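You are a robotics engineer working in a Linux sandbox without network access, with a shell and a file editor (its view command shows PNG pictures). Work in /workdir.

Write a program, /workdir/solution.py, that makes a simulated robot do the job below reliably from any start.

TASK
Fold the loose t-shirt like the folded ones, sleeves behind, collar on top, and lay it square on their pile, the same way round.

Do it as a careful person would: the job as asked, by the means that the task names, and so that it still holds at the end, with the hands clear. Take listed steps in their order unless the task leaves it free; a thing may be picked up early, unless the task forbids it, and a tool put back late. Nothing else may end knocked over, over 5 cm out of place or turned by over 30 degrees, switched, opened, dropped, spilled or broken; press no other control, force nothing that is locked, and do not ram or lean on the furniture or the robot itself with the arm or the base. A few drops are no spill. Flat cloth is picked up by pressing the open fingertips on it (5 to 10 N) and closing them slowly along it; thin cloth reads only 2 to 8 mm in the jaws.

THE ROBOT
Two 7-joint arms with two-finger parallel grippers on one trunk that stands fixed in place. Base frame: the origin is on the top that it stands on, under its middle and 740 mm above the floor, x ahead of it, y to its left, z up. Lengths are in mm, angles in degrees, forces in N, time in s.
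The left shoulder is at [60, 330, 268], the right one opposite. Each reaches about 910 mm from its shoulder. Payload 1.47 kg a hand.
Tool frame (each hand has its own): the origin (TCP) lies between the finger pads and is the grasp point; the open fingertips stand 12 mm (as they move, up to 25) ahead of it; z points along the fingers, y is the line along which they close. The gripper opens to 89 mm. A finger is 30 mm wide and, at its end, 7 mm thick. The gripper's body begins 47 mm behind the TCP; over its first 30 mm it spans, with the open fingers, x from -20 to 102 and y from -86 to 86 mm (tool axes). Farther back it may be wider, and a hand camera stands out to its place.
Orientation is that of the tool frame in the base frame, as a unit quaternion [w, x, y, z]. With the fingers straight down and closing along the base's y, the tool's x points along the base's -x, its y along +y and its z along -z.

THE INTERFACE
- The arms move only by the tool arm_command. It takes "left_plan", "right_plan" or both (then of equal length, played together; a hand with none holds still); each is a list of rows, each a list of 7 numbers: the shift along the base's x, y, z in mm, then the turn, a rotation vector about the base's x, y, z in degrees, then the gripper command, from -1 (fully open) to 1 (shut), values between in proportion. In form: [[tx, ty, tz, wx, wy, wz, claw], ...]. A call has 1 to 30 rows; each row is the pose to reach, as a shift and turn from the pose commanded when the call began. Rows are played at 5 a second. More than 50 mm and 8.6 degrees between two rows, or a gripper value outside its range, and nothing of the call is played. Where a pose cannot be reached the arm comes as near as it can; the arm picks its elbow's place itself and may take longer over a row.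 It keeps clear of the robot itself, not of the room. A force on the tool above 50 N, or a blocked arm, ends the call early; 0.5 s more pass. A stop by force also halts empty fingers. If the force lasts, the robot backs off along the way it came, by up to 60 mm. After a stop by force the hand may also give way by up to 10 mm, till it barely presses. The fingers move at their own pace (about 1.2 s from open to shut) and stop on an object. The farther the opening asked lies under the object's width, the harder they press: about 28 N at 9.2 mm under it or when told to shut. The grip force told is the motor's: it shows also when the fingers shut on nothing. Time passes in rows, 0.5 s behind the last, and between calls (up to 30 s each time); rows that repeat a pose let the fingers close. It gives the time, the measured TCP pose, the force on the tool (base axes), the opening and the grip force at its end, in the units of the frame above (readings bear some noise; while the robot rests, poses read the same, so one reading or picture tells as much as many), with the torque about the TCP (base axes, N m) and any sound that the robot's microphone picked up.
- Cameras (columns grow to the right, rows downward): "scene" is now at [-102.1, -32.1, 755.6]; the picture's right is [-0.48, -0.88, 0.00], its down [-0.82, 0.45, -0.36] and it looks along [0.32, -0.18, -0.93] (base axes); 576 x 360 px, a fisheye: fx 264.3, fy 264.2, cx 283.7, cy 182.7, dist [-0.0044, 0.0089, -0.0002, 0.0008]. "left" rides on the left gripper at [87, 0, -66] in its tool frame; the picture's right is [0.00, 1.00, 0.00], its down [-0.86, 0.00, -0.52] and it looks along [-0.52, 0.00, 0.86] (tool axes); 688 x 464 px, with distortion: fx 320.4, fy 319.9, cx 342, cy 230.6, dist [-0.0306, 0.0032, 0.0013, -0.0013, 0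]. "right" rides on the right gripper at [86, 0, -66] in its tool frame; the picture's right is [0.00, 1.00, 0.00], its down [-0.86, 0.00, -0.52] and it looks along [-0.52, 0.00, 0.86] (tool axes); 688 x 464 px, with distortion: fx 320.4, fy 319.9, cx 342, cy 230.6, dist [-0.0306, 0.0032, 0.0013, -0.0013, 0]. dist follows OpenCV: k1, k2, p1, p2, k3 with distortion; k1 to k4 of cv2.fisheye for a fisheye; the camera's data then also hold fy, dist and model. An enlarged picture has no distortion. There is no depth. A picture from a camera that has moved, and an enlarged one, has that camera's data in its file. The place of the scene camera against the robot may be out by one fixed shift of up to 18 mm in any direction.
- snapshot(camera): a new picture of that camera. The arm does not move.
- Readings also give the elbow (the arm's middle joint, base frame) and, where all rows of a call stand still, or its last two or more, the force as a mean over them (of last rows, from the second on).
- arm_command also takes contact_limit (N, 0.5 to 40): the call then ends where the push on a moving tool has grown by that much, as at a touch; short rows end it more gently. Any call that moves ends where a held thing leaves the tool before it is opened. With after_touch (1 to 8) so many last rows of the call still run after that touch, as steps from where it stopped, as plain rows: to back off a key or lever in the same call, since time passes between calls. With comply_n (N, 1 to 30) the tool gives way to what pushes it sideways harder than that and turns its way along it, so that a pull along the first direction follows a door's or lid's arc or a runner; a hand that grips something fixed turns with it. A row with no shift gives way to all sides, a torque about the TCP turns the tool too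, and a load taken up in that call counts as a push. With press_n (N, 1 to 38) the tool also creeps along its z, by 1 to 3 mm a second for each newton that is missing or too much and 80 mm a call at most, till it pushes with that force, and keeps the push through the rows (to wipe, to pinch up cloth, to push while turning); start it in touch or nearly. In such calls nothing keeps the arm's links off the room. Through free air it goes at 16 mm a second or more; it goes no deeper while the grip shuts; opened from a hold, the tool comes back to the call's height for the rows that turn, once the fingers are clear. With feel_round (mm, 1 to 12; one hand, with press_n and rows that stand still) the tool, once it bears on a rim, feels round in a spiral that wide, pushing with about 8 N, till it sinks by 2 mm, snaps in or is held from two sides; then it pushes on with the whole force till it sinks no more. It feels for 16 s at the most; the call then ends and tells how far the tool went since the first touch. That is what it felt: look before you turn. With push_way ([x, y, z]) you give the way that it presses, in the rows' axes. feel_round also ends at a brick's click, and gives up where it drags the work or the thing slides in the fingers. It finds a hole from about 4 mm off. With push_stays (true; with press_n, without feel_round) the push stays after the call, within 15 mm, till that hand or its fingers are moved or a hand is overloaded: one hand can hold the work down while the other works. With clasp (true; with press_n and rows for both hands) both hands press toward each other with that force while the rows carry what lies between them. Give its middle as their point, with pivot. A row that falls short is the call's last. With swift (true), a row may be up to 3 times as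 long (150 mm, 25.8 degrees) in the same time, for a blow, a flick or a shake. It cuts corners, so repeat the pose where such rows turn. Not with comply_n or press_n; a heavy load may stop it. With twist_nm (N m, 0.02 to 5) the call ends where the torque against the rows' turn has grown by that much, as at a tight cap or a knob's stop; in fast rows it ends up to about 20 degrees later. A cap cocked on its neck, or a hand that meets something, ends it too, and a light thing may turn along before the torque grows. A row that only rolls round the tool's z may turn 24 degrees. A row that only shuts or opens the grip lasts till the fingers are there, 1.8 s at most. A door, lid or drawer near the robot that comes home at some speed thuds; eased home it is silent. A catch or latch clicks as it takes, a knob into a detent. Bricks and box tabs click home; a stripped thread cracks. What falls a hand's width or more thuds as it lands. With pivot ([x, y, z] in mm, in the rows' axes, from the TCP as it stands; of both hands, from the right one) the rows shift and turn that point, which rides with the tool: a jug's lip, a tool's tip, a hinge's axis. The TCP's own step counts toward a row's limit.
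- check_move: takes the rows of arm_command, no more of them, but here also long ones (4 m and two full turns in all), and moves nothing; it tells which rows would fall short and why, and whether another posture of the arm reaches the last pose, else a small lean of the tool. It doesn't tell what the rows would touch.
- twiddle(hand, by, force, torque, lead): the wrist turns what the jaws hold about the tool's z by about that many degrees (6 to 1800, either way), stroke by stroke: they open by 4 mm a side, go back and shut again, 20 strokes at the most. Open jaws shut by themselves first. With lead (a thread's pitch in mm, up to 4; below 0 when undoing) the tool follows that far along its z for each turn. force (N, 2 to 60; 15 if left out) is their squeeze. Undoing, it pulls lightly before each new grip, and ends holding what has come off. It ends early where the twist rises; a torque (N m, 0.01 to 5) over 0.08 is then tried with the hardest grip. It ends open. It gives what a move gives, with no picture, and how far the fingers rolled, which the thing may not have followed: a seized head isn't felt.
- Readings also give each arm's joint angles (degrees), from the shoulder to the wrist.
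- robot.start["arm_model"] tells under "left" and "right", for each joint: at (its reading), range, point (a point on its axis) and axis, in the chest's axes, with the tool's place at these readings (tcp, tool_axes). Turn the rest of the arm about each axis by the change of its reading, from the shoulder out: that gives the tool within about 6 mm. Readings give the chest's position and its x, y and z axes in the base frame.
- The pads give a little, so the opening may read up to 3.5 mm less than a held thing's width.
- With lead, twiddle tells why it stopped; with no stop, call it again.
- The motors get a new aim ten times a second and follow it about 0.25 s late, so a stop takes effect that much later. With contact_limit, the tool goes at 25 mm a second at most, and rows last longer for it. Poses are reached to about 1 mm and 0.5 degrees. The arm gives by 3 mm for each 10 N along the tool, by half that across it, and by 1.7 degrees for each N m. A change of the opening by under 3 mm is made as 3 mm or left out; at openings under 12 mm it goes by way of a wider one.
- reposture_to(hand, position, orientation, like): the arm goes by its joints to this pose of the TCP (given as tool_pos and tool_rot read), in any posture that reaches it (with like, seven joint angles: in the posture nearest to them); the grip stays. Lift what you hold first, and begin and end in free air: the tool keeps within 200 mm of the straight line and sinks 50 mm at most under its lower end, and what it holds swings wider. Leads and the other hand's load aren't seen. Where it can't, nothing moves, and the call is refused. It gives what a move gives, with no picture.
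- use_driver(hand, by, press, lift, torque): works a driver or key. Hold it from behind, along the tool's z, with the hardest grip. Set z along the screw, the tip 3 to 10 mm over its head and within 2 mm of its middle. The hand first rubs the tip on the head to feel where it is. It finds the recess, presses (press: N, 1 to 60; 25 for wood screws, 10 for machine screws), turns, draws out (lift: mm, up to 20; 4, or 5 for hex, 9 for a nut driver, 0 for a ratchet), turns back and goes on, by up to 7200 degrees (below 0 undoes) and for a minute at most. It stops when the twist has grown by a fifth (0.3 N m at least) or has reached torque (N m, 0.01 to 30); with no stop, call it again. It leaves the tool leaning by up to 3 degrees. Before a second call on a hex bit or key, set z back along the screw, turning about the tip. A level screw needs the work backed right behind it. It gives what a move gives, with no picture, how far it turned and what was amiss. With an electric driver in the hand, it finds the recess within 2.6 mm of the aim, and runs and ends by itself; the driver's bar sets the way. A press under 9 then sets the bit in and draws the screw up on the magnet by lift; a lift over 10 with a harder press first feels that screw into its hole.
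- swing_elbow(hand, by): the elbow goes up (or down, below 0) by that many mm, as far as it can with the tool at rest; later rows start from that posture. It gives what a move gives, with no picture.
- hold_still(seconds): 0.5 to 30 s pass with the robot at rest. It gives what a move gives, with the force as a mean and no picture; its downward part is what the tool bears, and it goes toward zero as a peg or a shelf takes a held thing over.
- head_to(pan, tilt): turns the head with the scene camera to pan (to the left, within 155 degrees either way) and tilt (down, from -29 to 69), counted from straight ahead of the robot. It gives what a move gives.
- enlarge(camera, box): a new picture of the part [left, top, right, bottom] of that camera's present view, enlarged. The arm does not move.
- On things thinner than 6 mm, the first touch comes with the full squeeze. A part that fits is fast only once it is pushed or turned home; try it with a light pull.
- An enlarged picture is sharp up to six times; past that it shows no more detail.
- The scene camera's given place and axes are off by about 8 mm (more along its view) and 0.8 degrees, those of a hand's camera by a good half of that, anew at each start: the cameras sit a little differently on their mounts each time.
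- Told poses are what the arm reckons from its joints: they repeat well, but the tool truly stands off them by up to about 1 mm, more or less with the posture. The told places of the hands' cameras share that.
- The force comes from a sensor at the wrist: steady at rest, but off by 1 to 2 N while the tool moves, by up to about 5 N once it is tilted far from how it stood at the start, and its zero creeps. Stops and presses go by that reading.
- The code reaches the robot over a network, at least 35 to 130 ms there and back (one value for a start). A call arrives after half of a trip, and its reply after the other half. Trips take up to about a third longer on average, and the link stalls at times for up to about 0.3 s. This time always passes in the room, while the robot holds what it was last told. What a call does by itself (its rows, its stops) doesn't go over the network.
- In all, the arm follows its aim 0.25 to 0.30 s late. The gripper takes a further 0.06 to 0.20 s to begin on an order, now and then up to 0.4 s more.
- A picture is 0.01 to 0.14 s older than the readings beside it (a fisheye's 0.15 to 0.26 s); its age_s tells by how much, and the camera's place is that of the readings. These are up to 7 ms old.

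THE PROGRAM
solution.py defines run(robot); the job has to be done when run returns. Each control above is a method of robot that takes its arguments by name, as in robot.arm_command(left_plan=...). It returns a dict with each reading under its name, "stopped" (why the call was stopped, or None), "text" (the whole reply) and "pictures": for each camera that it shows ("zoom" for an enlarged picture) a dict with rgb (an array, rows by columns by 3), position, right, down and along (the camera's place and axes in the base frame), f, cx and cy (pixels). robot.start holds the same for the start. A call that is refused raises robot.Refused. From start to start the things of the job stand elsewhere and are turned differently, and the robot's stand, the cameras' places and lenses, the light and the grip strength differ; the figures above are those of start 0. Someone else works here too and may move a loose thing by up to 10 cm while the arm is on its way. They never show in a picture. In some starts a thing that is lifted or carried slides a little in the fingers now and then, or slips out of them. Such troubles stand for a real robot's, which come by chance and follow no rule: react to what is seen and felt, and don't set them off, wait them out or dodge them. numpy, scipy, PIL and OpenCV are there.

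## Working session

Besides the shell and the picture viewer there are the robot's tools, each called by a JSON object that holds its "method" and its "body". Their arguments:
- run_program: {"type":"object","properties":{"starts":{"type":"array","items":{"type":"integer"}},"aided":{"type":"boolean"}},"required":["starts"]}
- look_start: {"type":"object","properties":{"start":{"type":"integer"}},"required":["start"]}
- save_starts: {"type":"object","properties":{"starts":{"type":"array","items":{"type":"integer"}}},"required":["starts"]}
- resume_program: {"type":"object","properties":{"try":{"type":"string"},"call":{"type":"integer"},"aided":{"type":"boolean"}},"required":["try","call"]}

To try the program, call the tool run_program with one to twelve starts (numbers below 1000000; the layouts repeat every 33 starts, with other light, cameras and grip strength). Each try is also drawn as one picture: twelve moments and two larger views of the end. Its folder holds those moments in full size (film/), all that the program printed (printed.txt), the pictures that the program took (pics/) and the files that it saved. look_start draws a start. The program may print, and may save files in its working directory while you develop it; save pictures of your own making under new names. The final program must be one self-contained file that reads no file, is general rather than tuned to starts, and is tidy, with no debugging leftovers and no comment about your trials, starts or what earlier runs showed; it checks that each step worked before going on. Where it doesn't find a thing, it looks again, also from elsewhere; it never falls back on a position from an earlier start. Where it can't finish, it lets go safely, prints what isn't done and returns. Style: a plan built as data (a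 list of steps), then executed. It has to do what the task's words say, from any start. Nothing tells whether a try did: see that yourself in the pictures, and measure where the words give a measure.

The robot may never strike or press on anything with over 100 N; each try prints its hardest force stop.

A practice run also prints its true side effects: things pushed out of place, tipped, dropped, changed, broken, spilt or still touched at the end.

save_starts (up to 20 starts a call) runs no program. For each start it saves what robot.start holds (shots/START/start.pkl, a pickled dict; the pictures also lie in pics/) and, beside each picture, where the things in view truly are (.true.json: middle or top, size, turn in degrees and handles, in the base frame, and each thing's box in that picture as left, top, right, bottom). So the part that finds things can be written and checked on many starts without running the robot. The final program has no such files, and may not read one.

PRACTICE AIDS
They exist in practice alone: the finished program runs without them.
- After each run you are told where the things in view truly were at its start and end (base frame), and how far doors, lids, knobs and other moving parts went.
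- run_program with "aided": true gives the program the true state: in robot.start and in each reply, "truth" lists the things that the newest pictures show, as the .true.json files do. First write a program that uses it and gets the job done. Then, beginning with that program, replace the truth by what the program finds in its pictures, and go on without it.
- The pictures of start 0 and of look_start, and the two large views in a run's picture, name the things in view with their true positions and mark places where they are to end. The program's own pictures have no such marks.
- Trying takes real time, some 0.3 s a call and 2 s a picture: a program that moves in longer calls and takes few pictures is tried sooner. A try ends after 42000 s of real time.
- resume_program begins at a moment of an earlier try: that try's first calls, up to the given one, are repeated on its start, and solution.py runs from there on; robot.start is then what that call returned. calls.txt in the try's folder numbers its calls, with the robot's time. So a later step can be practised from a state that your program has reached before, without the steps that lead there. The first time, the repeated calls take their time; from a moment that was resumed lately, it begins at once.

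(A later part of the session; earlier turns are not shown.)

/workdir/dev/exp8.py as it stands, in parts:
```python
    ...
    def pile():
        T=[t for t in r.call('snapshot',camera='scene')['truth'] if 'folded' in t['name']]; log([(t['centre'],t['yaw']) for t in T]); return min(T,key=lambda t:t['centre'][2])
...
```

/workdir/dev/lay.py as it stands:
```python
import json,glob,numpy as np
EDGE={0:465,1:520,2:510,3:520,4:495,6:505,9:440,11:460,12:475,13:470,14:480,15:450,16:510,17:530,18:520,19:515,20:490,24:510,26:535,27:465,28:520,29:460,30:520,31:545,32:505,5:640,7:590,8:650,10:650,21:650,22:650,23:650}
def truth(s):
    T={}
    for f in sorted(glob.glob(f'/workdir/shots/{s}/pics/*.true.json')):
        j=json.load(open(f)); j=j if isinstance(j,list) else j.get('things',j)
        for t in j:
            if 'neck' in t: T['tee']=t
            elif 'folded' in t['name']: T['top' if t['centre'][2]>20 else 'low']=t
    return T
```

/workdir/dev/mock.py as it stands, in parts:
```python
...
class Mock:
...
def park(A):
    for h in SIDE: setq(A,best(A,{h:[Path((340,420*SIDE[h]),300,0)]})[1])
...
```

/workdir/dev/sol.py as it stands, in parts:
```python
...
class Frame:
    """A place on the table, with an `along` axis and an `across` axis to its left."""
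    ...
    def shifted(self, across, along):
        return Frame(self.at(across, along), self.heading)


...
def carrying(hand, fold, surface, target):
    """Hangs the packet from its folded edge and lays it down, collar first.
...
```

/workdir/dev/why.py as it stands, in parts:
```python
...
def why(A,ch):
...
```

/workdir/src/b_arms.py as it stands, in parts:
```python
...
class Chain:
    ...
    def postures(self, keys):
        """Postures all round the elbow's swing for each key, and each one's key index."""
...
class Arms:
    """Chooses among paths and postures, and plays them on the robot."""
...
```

```bash
cd /workdir/dev && export OMP_NUM_THREADS=1; V=8 python3 mock.py 0 1 2 5 18 24 half | cut -c1-250; V=8 python3 mock.py 2 5 8 14 28 32 str | cut -c1-250
```

```text
 0 pile[274. 341.] site[55.  0.]0 ->[] tail[330. 110.] half:82!!! 
   left yaw90 pc0.0 q0[-58.  24.  91. 131. -20.  44. 136.]: sing=0.4(c3 key7 q[-50.  21.  81. 130. -15.  42. 130.]) | err=6.2(c38 key8) | lim=-0.1(c28 key19 q[-89.  55. 158. 168. -19.  54. 176.]) | j6=12.5(c3 key16)
   right yaw-90 pc0.0 q0[122. -24. -89. 131. -20.  44. 136.]: sing=0.4(c3 key7 q[130. -21. -99. 130. -15.  42. 130.]) | err=6.2(c38 key8) | lim=-0.1(c29 key19 q[ 91. -55. -22. 168. -19.  54. 176.]) | j6=12.5(c3 key16)
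   apart 56 key3 balls 22,22
 1s
 1 pile[321. 390.] site[100.   0.]0 ->[] tail[330. 150.] half:11 
   left yaw90 pc0.0 q0[ 37.   7.  -9. 123.  17.  46. 106.]: j6=13.3(c3 key16) | err=1.4(c2 key16)
   right yaw-90 pc0.0 q0[ 37.   7.  -9. 123.  17.  46. 106.]: j6=13.3(c3 key16) | err=1.4(c2 key16)
   apart 56 key0 balls 22,22
 1s
 2 pile[253. 151.] site[ 90. -15.]0 ->[([351., 170.]), ([323., 317.])] tail[330. -70.] half:35!!! 
   left yaw90 pc0.0 q0[ 39.   7.  -9. 123.  16.  45. 109.]: j6=12.1(c3 key16) | err=1.0(c1 key16)
   right yaw-90 pc0.0 q0[ 39.   5. -13. 126.  17.  45. 105.]: lim=0.0(c24 key17 q[ 68. -27.  11. 181.  29.  15. 141.]) | j6=14.5(c2 key16) | err=1.8(c3 key16)
   apart 56 key0 balls 22,22
 1s
 5 pile[ 275. -282.] site[70. 15.]7 ->[] tail[330. 350.] half:85!!! 
   left yaw97 pc0.0 q0[107. -33. -80. 136. -32.  47. 144.]: lim=-0.8(c77 key17 q[ 84. -30. -26. 183. -31.  16. 186.]) | j6=15.3(c2 key16) | err=1.0(c1 key16)
   right yaw-83 pc0.0 q0[ 43.  10.  -8. 119.  17.  46. 107.]: j6=12.8(c3 key16) | err=0.9(c1 key16)
   apart 56 key0 balls 22,22
 1s
18 pile[275. 258.] site[100. -45.]-7 ->[] tail[330. -10.] half:184!!! 
   left yaw83 pc0.0 q0[ 41.  17.  -6. 109.  16.  49. 108.]: j6=12.1(c3 key16)
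   right yaw-97 pc0.0 q0[112. -56. -83. 129. -53.  63. 154.]: lim=-1.6(c174 key17 q[ 88. -46. -48. 186. -58.  31. 196.]) | err=2.7(c7 key16)
   apart 56 key0 balls 22,22
 1s
24 pile[300. 341.] site[ 90. -30.]0 ->[] tail[330.  90.] half:78!!! 
   left yaw90 pc0.0 q0[ 39.   8.  -8. 122.  16.  45. 110.]: j6=11.3(c4 key16)
   right yaw-90 pc0.0 q0[123. -44. -90. 125. -43.  56. 146.]: lim=-0.7(c71 key16 q[ 92. -34. -47. 182. -51.  21. 186.]) | err=1.2(c1 key19)
   apart 56 key0 balls 22,22
 1s
 2 pile[253. 151.] site[ 90. -15.]0 ->[([351., 170.]), ([323., 317.])] tail[330. -70.] str:38!!! 
   left yaw-79 pc0.0 q0[ 65.   2.  -0. 127.   0.  51. -14.]: 
   right yaw101 pc0.0 q0[-140.   60.  120.  151.  -51.   76.  -86.]: rear=1.4(c27 key0) | lim=-0.1(c31 key5 q[-122.   63.  177.  139.   -3.  104.  -34.]) | err=1.1(c1 key7)
   apart 166 key4 balls 20,20
 1s
 5 pile[ 275. -282.] site[70. 15.]7 ->[] tail[330. 350.] str:111!!! 
   left yaw-79 pc0.0 q0[-133.   81.  136.  168.  -43.   89.  -40.]: rear=-18.8(c104 key1) | err=1.1(c1 key7) | lim=-0.2(c35 key5 q[-110.   68.  178.  140.   -2.  108.  -14.])
   right yaw101 pc0.0 q0[129. -44. -74. 137. -47.  67. -18.]: 
   apart 167 key4 balls 20,20
 1s
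 8 pile[ 221. -165.] site[70.  0.]0 ->[([ 321., -162.]), ([ 327., -341.])] tail[330. 430.] str:277!!! 
   left yaw101 pc0.0 q0[-77. -76.  46. 166.  45.  86.  35.]: mast=-44.4(c275 key6) | rear=-42.1(c256 key5)
   right yaw101 pc0.0 q0[154. -62. -81. 122. -61.  82.  -4.]: 
   apart 124 key0 balls 9,25
 1s
14 pile[259. 145.] site[60.  0.]-7 ->[([299., 142.]), ([311., 322.])] tail[330. -90.] str:166!!! 
   left yaw-79 pc0.0 q0[ 66.   5.   0. 123.  -0.  52. -13.]: 
   right yaw101 pc0.0 q0[-141.   59.  118.  150.  -51.   76.  -89.]: rear=-21.8(c120 key4) | lim=-0.8(c78 key5 q[-131.   68.  187.  139.    7.  108.  -29.])
   apart 163 key4 balls 20,20
 1s
28 pile[233.  68.] site[100. -30.]-7 ->[([295., 300.])] tail[ 250. -110.] str:186!!! 
   left yaw-79 pc0.0 q0[ 76.   4.   0. 124.  -0.  52.  -3.]: 
   right yaw-79 pc0.0 q0[-76. -46.  32. 162.  26.  62.  14.]: err=1.1(c1 key4) | mast=-32.4(c185 key6) | rear=-22.4(c123 key5)
   apart 31 key0 balls 24,5
 1s
32 pile[265. 154.] site[ 85. -30.]-7 ->[([316., 295.])] tail[ 330. -110.] str:207!!! 
   left yaw-79 pc0.0 q0[ 67.   9.  -0. 119.  -0.  53. -12.]: 
   right yaw-79 pc0.0 q0[-142.   58.  116.  148.  -52.   76.   88.]: rear=-26.3(c146 key5) | lim=-0.5(c54 key5 q[-135.   69.  183.  140.    3.  109.  144.])
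   apart 166 key0 balls 20,3
 1s
```

```bash
cd /workdir/dev && export OMP_NUM_THREADS=1; V=8 python3 mock.py 7 9 11 28 6 draw | cut -c1-250; V=8 python3 mock.py 8 10 14 23 31 push | cut -c1-250;  V=7 python3 mock.py 7 9 15 13 22 8 carry | cut -c1-250
```

```text
 7 pile[ 106. -542.] site[70.  0.]0 ->[] tail[330. 150.] draw:13l 
   left yaw-62 pc0.0 q0[ 27.  61.  79.  84. -60.  84.  44.]: 
   apart 13 key4 balls 18,4
 1s
 9 pile[166. 545.] site[55.  0.]0 ->[] tail[310. 150.] draw:44l/3.0!!! 
   left yaw-41 pc3.0 q0[-65.  91. 133. 169. -34. 105.  69.]: own=-3.3(c40 key0) | lim=0.2(c15 key2 q[-76.  83.  97. 180. -70.  90.  62.])
   apart 49 key10 balls 24,17
 1s
11 pile[271. 268.] site[ 55. -30.]-7 ->[] tail[330.  50.] draw:32r/3.0!!! 
   right yaw140 pc3.0 q0[ 59. -42.  16. 165.  31.  54. -86.]: mast=0.8(c28 key1) | err=2.6(c7 key4) | rear=18.2(c1 key10)
   apart 163 key5 balls 5,20
 1s
28 pile[233.  68.] site[100. -30.]-7 ->[([295., 300.])] tail[ 250. -110.] draw:223r/3.0!!! 
   right yaw-45 pc3.0 q0[ -1. -34.  38. 154.  39.  64.  56.]: rear=-37.3(c220 key7) | lim=-0.5(c53 key6 q[-46. -61.  40. 104.  42. 123. 182.]) | mast=-2.2(c36 key6) | own=-6.8(c52 key7)
   apart 248 key6 balls 8,9
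 1s
 6 pile[190. 120.] site[ 85. -15.]0 ->[([320., 120.]), ([320., 330.])] tail[ 330. -110.] draw:12r 
   right yaw108 pc0.0 q0[ 51. -22.   0. 151.   0.  51. -57.]: rear=8.3(c12 key7)
   apart 218 key0 balls 4,20
 1s
 8 pile[ 221. -165.] site[70.  0.]0 ->[([ 321., -162.]), ([ 327., -341.])] tail[330. 430.] push:130l!!! 
   left yaw-178 pc0.0 q0[ 48.  16.  54. 110. -35.  69. -61.]: 
   apart -27 key0 balls 17,4
 push:1r push:0r push:0r 1s
10 pile[ 285. -226.] site[70. 15.]7 ->[([ 377., -187.]), ([ 424., -297.])] tail[330. 430.] push:136l/2.5!!! 
   left yaw23 pc2.5 q0[ 64.  33.  24.  79. -14.  71. 113.]: 
   apart -28 key0 balls 19,4
 push:0r push:0r push:2l/1.2 1s
14 pile[259. 145.] site[60.  0.]-7 ->[([299., 142.]), ([311., 322.])] tail[330. -90.] push:38l/2.5!!! 
   left yaw-4 pc2.5 q0[-55.  82. 144. 164. -35.  95. 112.]: own=-1.4(c34 key0) | lim=0.1(c19 key2 q[-64.  69. 106. 181. -74.  69. 112.]) | err=0.9(c1 key5)
   apart 275 key0 balls 16,4
 push:1l push:1l push:0l 1s
23 pile[ 219. -143.] site[70.  0.]7 ->[([ 315., -115.]), ([ 373., -317.])] tail[530. 430.] push:227l/2.5!!! 
   left yaw-164 pc2.5 q0[ 48.  13.  43. 110. -10.  61. -68.]: 
   apart -45 key0 balls 17,4
 push:1r push:0r push:0r 1s
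31 pile[237. 141.] site[115. -30.]0 ->[([277., 135.]), ([305., 313.])] tail[ 330. -110.] push:91l/2.5!!! 
   left yaw-9 pc2.5 q0[-50.  85. 146. 165. -34.  98. 113.]: own=-11.0(c68 key0) | lim=-0.9(c86 key2 q[-64.  74. 107. 184. -74.  73. 111.]) | err=1.0(c1 key5)
   apart 279 key5 balls 16,4
 push:1l push:1l push:0l 1s
 7 pile[ 106. -542.] site[70.  0.]0 ->[] tail[330. 150.] carry:413r/2.5!!! 
   right yaw90 pc2.5 q0[  2. -10.  50. 136.  10.  51. -44.]: rear=-59.0(c410 key6)
   apart 130 key4 balls 4,20
 8s
 9 pile[166. 545.] site[55.  0.]0 ->[] tail[310. 150.] carry:46l/1.5!!! 
   left yaw90 pc1.5 q0[-75.  10. 130. 136. -10.  51. 152.]: lim=0.0(c25 key12 q[-94. 118. 108. 135. -78. 160. 119.]) | fore=4.9(c18 key12)
   apart 177 key4 balls 22,4
 4s
15 pile[169. 523.] site[55.  0.]0 ->[] tail[330. 150.] carry:64l/1.5!!! 
   left yaw-90 pc1.5 q0[132. -25. -74. 135. -29.  57. -13.]: sing=0.3(c8 key4 q[151. -14. -96. 143. -23.  38. -16.]) | err=1.1(c1 key4) | lim=0.3(c14 key12 q[  77. -112.  -72.  116.  -72.  148.  -43.]) | rear=-9.5(c62 key10)
   apart 130 key4 balls 20,4
 4s
13 pile[185. 550.] site[55.  0.]0 ->[] tail[330. 150.] carry:19l/1.5 
   left yaw-90 pc1.5 q0[105. -10. -50. 136. -10.  51. -28.]: lim=0.2(c16 key12 q[  88. -113.  -73.  130.  -79.  155.  -63.])
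   apart 133 key4 balls 20,4
 4s
22 pile[ 273. -402.] site[70.  0.]0 ->[] tail[330. 230.] carry:10r/9.4 
   right yaw-90 pc9.4 q0[ 54.  -6.   0. 136.   0.  50. 144.]: 
   apart 171 key5 balls 5,22
 7s
 8 pile[ 221. -165.] site[70.  0.]0 ->[([ 321., -162.]), ([ 327., -341.])] tail[330. 430.] carry:8r/7.5 
   right yaw-90 pc7.5 q0[ 54.  -6.   0. 136.   0.  50. 144.]: 
   apart 178 key4 balls 4,22
 7s
```

```bash
cd /workdir/dev && cat > dbg.py <<'EOF'
from mock import *
st=15
T=truth(st); A=Arms(Mock(st)); pile=Frame(T['top']['centre'][:2],T['top']['yaw']+90); park(A)
fold=Frame((315,0),180); target=pile.shifted(0,-114); print(pile.heading)
P=[p for p in carrying('left',fold,0,target)['left'] if abs(p.cost-5)<.01]
c=A.chains['left']
for p in P[:2]:
    qs,_=c.postures(np.array([p.keys[0]]))
    for q in qs[::2]: print(why(A,{'left':(p,q)}).split('\n')[0][:260])
print(np.array(P[0].keys))
EOF
python3 dbg.py
```

```text
-162.0
   left yaw-90 pc5.0 q0[ 142.   58. -104.  131.   57.   78.  -79.]: rear=-65.3(c476 key4) | mast=-46.1(c290 key3) | lim=-1.6(c168 key10 q[ 130.   78. -200.  153.  -21.  103. -131.])
   left yaw-90 pc5.0 q0[ 147.   45. -102.  132.   48.   68.  -73.]: rear=-70.8(c538 key10) | mast=6.6(c15 key2) | lim=-2.4(c283 key12 q[ 162.   21. -213.  161.  -19.   38. -106.])
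   left yaw-90 pc5.0 q0[ 151.   34. -103.  134.   39.   61.  -66.]: lim=-3.0(c402 key12 q[ 171.   24. -223.  161.  -26.   40. -101.]) | rear=-92.0(c812 key10)
   left yaw-90 pc5.0 q0[ 156.   25. -106.  135.   29.   57.  -59.]: sing=0.3(c9 key4 q[142.  14. -84. 143.  23.  38. -50.]) | err=1.0(c1 key1) | lim=-3.6(c540 key12 q[ 181.   28. -233.  160.  -34.   43.  -95.]) | rear=-109.7(c1084 key10)
   left yaw-90 pc5.0 q0[ 164.   17. -113.  135.   20.   53.  -52.]: lim=-3.7(c552 key12 q[ 181.   29. -234.  160.  -35.   43.  -95.]) | sing=0.2(c10 key4 q[142.  12. -84. 143.  21.  38. -49.]) | err=31.7(c1004 key1) | rear=-111.1(c1107 key10)
   left yaw-90 pc5.0 q0[  2. -10.  50. 136.  10.  51. -44.]: rear=-117.9(c1224 key10)
   left yaw-90 pc5.0 q0[-75.  10. 130. 136. -10.  51. -28.]: rear=-48.9(c314 key8) | own=-12.7(c75 key11) | lim=-2.0(c230 key12 q[-116.  150.  127.  155. -105.  156.  -66.]) | fore=-111.2(c1110 key12)
   left yaw-90 pc5.0 q0[-56.  17. 113. 135. -20.  53. -21.]: sing=0.2(c10 key4 q[-28.  12.  84. 143. -20.  37. -18.]) | err=32.7(c1072 key1) | rear=-36.2(c212 key8) | lim=-2.2(c264 key12 q[-111.  154.  133.  155. -109.  160.  -68.]) | own=-12.3(c74 key11) | fo
   left yaw-90 pc5.0 q0[-48.  25. 106. 135. -29.  57. -13.]: sing=0.3(c8 key4 q[-29.  14.  84. 143. -23.  38. -16.]) | err=1.1(c1 key4) | rear=-34.2(c197 key8) | lim=-2.3(c268 key12 q[-110.  154.  133.  155. -109.  161.  -69.]) | own=-12.3(c73 key11) | fore=-1
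   left yaw-90 pc5.0 q0[-43.  34. 103. 134. -39.  61.  -6.]: lim=-2.5(c310 key12 q[-100.  158.  142.  156. -116.  165.  -73.]) | own=-9.9(c64 key11) | rear=-13.1(c77 key8) | fore=-129.0(c1425 key12)
   left yaw-90 pc5.0 q0[-39.  45. 102. 132. -48.  68.   0.]: lim=-2.7(c340 key12 q[ -90.  161.  151.  157. -123.  169.  -78.]) | own=-5.1(c46 key11) | rear=8.4(c11 key8) | fore=-134.1(c1523 key12) | err=1.6(c3 key15)
   left yaw-90 pc5.0 q0[-35.  58. 104. 131. -57.  78.   7.]: lim=-2.8(c365 key12 q[ -79.  163.  160.  159. -134.  172.  -86.]) | own=2.8(c23 key11) | fore=-138.1(c1602 key12) | err=5.4(c29 key15)
   left yaw90 pc5.0 q0[ 142.   58. -104.  131.   57.   78.  101.]: rear=-65.3(c476 key4) | mast=-46.1(c290 key3) | lim=-1.6(c168 key10 q[ 130.   78. -200.  153.  -21.  103.   49.])
   left yaw90 pc5.0 q0[ 147.   45. -102.  132.   48.   68.  107.]: rear=-70.9(c539 key10) | mast=6.6(c15 key2) | lim=-2.4(c283 key12 q[ 162.   21. -213.  161.  -19.   38.   74.])
   left yaw90 pc5.0 q0[ 151.   34. -103.  134.   39.   61.  114.]: lim=-3.0(c402 key12 q[ 171.   24. -223.  161.  -26.   40.   79.]) | rear=-92.1(c813 key10)
   left yaw90 pc5.0 q0[ 156.   25. -106.  135.   29.   57.  121.]: sing=0.3(c9 key4 q[142.  14. -84. 143.  23.  38. 130.]) | err=1.0(c1 key1) | lim=-3.6(c540 key12 q[ 181.   28. -233.  160.  -34.   43.   85.]) | rear=-109.8(c1085 key10)
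   left yaw90 pc5.0 q0[ 164.   17. -113.  135.   20.   53.  128.]: lim=-3.7(c552 key12 q[ 181.   29. -234.  160.  -35.   43.   85.]) | sing=0.2(c10 key4 q[142.  12. -84. 143.  21.  38. 131.]) | err=31.8(c1012 key1) | rear=-111.1(c1107 key10)
   left yaw90 pc5.0 q0[  2. -10.  50. 136.  10.  51. 136.]: lim=0.8(c1 key3 q[  5.  17.  47. 141. -25.  30. 162.]) | rear=-118.0(c1225 key10)
   left yaw90 pc5.0 q0[-75.  10. 130. 136. -10.  51. 152.]: lim=-2.0(c230 key12 q[-116.  151.  127.  155. -105.  156.  114.]) | rear=-48.9(c314 key8) | own=-12.7(c75 key11) | fore=-111.3(c1111 key12)
   left yaw90 pc5.0 q0[-56.  17. 113. 135. -20.  53. 159.]: sing=0.2(c10 key4 q[-28.  12.  84. 143. -20.  37. 162.]) | err=32.8(c1077 key1) | lim=-2.2(c264 key12 q[-111.  154.  133.  155. -109.  160.  112.]) | rear=-36.3(c212 key8) | own=-12.3(c74 key11) | for
   left yaw90 pc5.0 q0[-48.  25. 106. 135. -29.  57. 167.]: lim=-2.3(c269 key12 q[-110.  154.  133.  155. -109.  161.  111.]) | sing=0.3(c8 key4 q[-29.  14.  84. 143. -23.  38. 164.]) | err=1.1(c1 key4) | rear=-34.1(c197 key8) | own=-12.3(c73 key11) | fore=-12
   left yaw90 pc5.0 q0[-43.  34. 103. 134. -39.  61. 174.]: lim=-2.5(c310 key12 q[-100.  158.  142.  156. -116.  165.  107.]) | own=-9.9(c64 key11) | rear=-13.1(c77 key8) | fore=-129.0(c1426 key12)
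   left yaw90 pc5.0 q0[ -35.   58.  104.  131.  -57.   78. -173.]: lim=-5.7(c1115 key12 q[ -79.  163.  160.  159. -134.  172. -266.]) | own=2.9(c23 key11) | fore=-138.1(c1602 key12) | err=5.4(c29 key15)
[[301.   0. 135. -90.   0.   0.  56.]
 [301.   0.  15. -90.   0.   0.  56.]
 [301.   0.   5. -90.   0.   0.  56.]
 [301.   0.   5. -90.   0.   0.   0.]
 [205.   0. 200. -90.   0.   0.   0.]
 [205.   0. 302. -90.   0.   0.   0.]
 [290. 360. 302. -72.   0.   0.   0.]
 [277. 558. 302. -72.  -0.  -0.   0.]
 [ 45. 483. 292. -72.  -0.  -0.   0.]
 [ 45. 483. 292. -72.  -0.  -0.   0.]
 [ 45. 483. 257. -72.  -0.  -0.   0.]
 [117. 506. 222. -72.  -0.  -0.   0.]
 [260. 553.  62. -72.  -0.  -0.   0.]
 [260. 553.  64. -72.  -0.  -0.  32.]
 [270. 556. 102. -72.  -0.  -0.  32.]
 [270. 556. 192. -72.  -0.  -0.  32.]]
```

```bash
cd /workdir && cat dev/mont.py dev/tops.py dev/nth.sh dev/geo.py; python3 dev/mont.py a.png 2 800 runs/013_start28/film/00*.png runs/013_start21/film/00*.png runs/012_start9/film/00*.png runs/005_start22/film/00*.png
```

```text
#!/usr/bin/env python3
"""mont.py out cols width files..."""
import sys,cv2,numpy as np,re
out,cols,w=sys.argv[1],int(sys.argv[2]),int(sys.argv[3])
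ims=[]
for f in sys.argv[4:]:
    im=cv2.imread(f)
    if im is None: continue
    im=cv2.resize(im,(w,int(im.shape[0]*w/im.shape[1])),interpolation=cv2.INTER_AREA)
    m=re.search(r'start(\d+)',f); lab=(m.group(1)+' ' if m else '')+f.split('/')[-1][:-4]
    cv2.putText(im,lab,(4,16),0,0.5,(0,0,0),3);cv2.putText(im,lab,(4,16),0,0.5,(0,255,255),1); ims.append(im)
H=max(i.shape[0] for i in ims); ims=[np.pad(i,((0,H-i.shape[0]),(0,0),(0,0))) for i in ims]
while len(ims)%cols: ims.append(ims[0]*0)
cv2.imwrite('/workdir/view/'+out+'.png',np.vstack([np.hstack(ims[i:i+cols]) for i in range(0,len(ims),cols)]))
#!/usr/bin/env python3
"""tops.py out cols x0,x1,y0,y1,res,z files"""
import sys,re; from geo import *
out,cols=sys.argv[1],int(sys.argv[2]); x0,x1,y0,y1,res,z=map(float,sys.argv[3].split(','))
ims=[]
for f in sys.argv[4:]:
    im=top(load(f),x0,x1,y0,y1,res,z); im=np.clip(im*(190/np.percentile(im,80)),0,255).astype(np.uint8)
    im=grid(im,x1,y1,res)[...,::-1].copy()
    m=re.search(r'start(\d+)',f); lab=(m.group(1)+' ' if m else '')+f.split('/')[-1][:-4]
    cv2.putText(im,lab,(34,16),0,0.5,(0,0,0),3);cv2.putText(im,lab,(34,16),0,0.5,(0,255,255),1); ims.append(im)
while len(ims)%cols: ims.append(ims[0]*0)
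cv2.imwrite('/workdir/view/'+out+'.png',np.vstack([np.hstack(ims[i:i+cols]) for i in range(0,len(ims),cols)]))
#!/bin/bash
# nth.sh run "starts" "indices" : the n-th program pictures (1-based, after the start's three)
for s in $2; do for i in $3; do ls /workdir/runs/$1_start$s/pics/*.png | sed -n "$((i+3))p"; done; done
import cv2,numpy as np
def project(p,P):
    P=np.asarray(P,float); d=P-np.asarray(p['position'])
    x=d@np.asarray(p['right']); y=d@np.asarray(p['down']); z=d@np.asarray(p['along'])
    k=p.get('dist'); m=p.get('model')
    if m=='fisheye':
        r=np.hypot(x,y)+1e-9; t=np.arctan2(r,z); td=t*(1+k[0]*t**2+k[1]*t**4+k[2]*t**6+k[3]*t**8)
        a,b=td*x/r,td*y/r
    else:
        z=np.where(z>1,z,np.nan); a,b=x/z,y/z
        if k is not None:
            r2=a*a+b*b; s=1+k[0]*r2+k[1]*r2**2+k[4]*r2**3
            a,b=a*s+2*k[2]*a*b+k[3]*(r2+2*a*a),b*s+k[2]*(r2+2*b*b)+2*k[3]*a*b
    return np.stack([p['f']*a+p['cx'],p.get('fy',p['f'])*b+p['cy']],-1)
def top(p,x0,x1,y0,y1,res=2.,z=0.):
    xs=np.arange(x1,x0,-res); ys=np.arange(y1,y0,-res)
    X,Y=np.meshgrid(xs,ys,indexing='ij')
    uv=np.nan_to_num(project(p,np.stack([X,Y,X*0+z],-1)),nan=-9).astype(np.float32)
    return cv2.remap(p['rgb'],uv[...,0],uv[...,1],cv2.INTER_CUBIC)
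import json
def load(f):
    p=json.load(open(f[:-4]+'.json')); p['rgb']=cv2.imread(f)[...,::-1].copy()
    for k in ('position','right','down','along'): p[k]=np.array(p[k])
    return p
def grid(im,x1,y1,res,step=50):
    im=im.copy(); H,W=im.shape[:2]; o=im.copy()
    for x in range(-1000,1000,step):
        r=int((x1-x)/res); cv2.line(o,(0,r),(W,r),(0,255,255),1)
    for y in range(-1000,1000,step):
        c=int((y1-y)/res); cv2.line(o,(c,0),(c,H),(0,255,255),1)
    im=cv2.addWeighted(im,.8,o,.2,0)
    for x in range(-1000,1000,100): cv2.putText(im,str(x),(0,int((x1-x)/res)),0,.4,(0,0,255),1); cv2.putText(im,str(x),(int((y1-x)/res),H-4),0,.4,(0,0,255),1)
    return im
```

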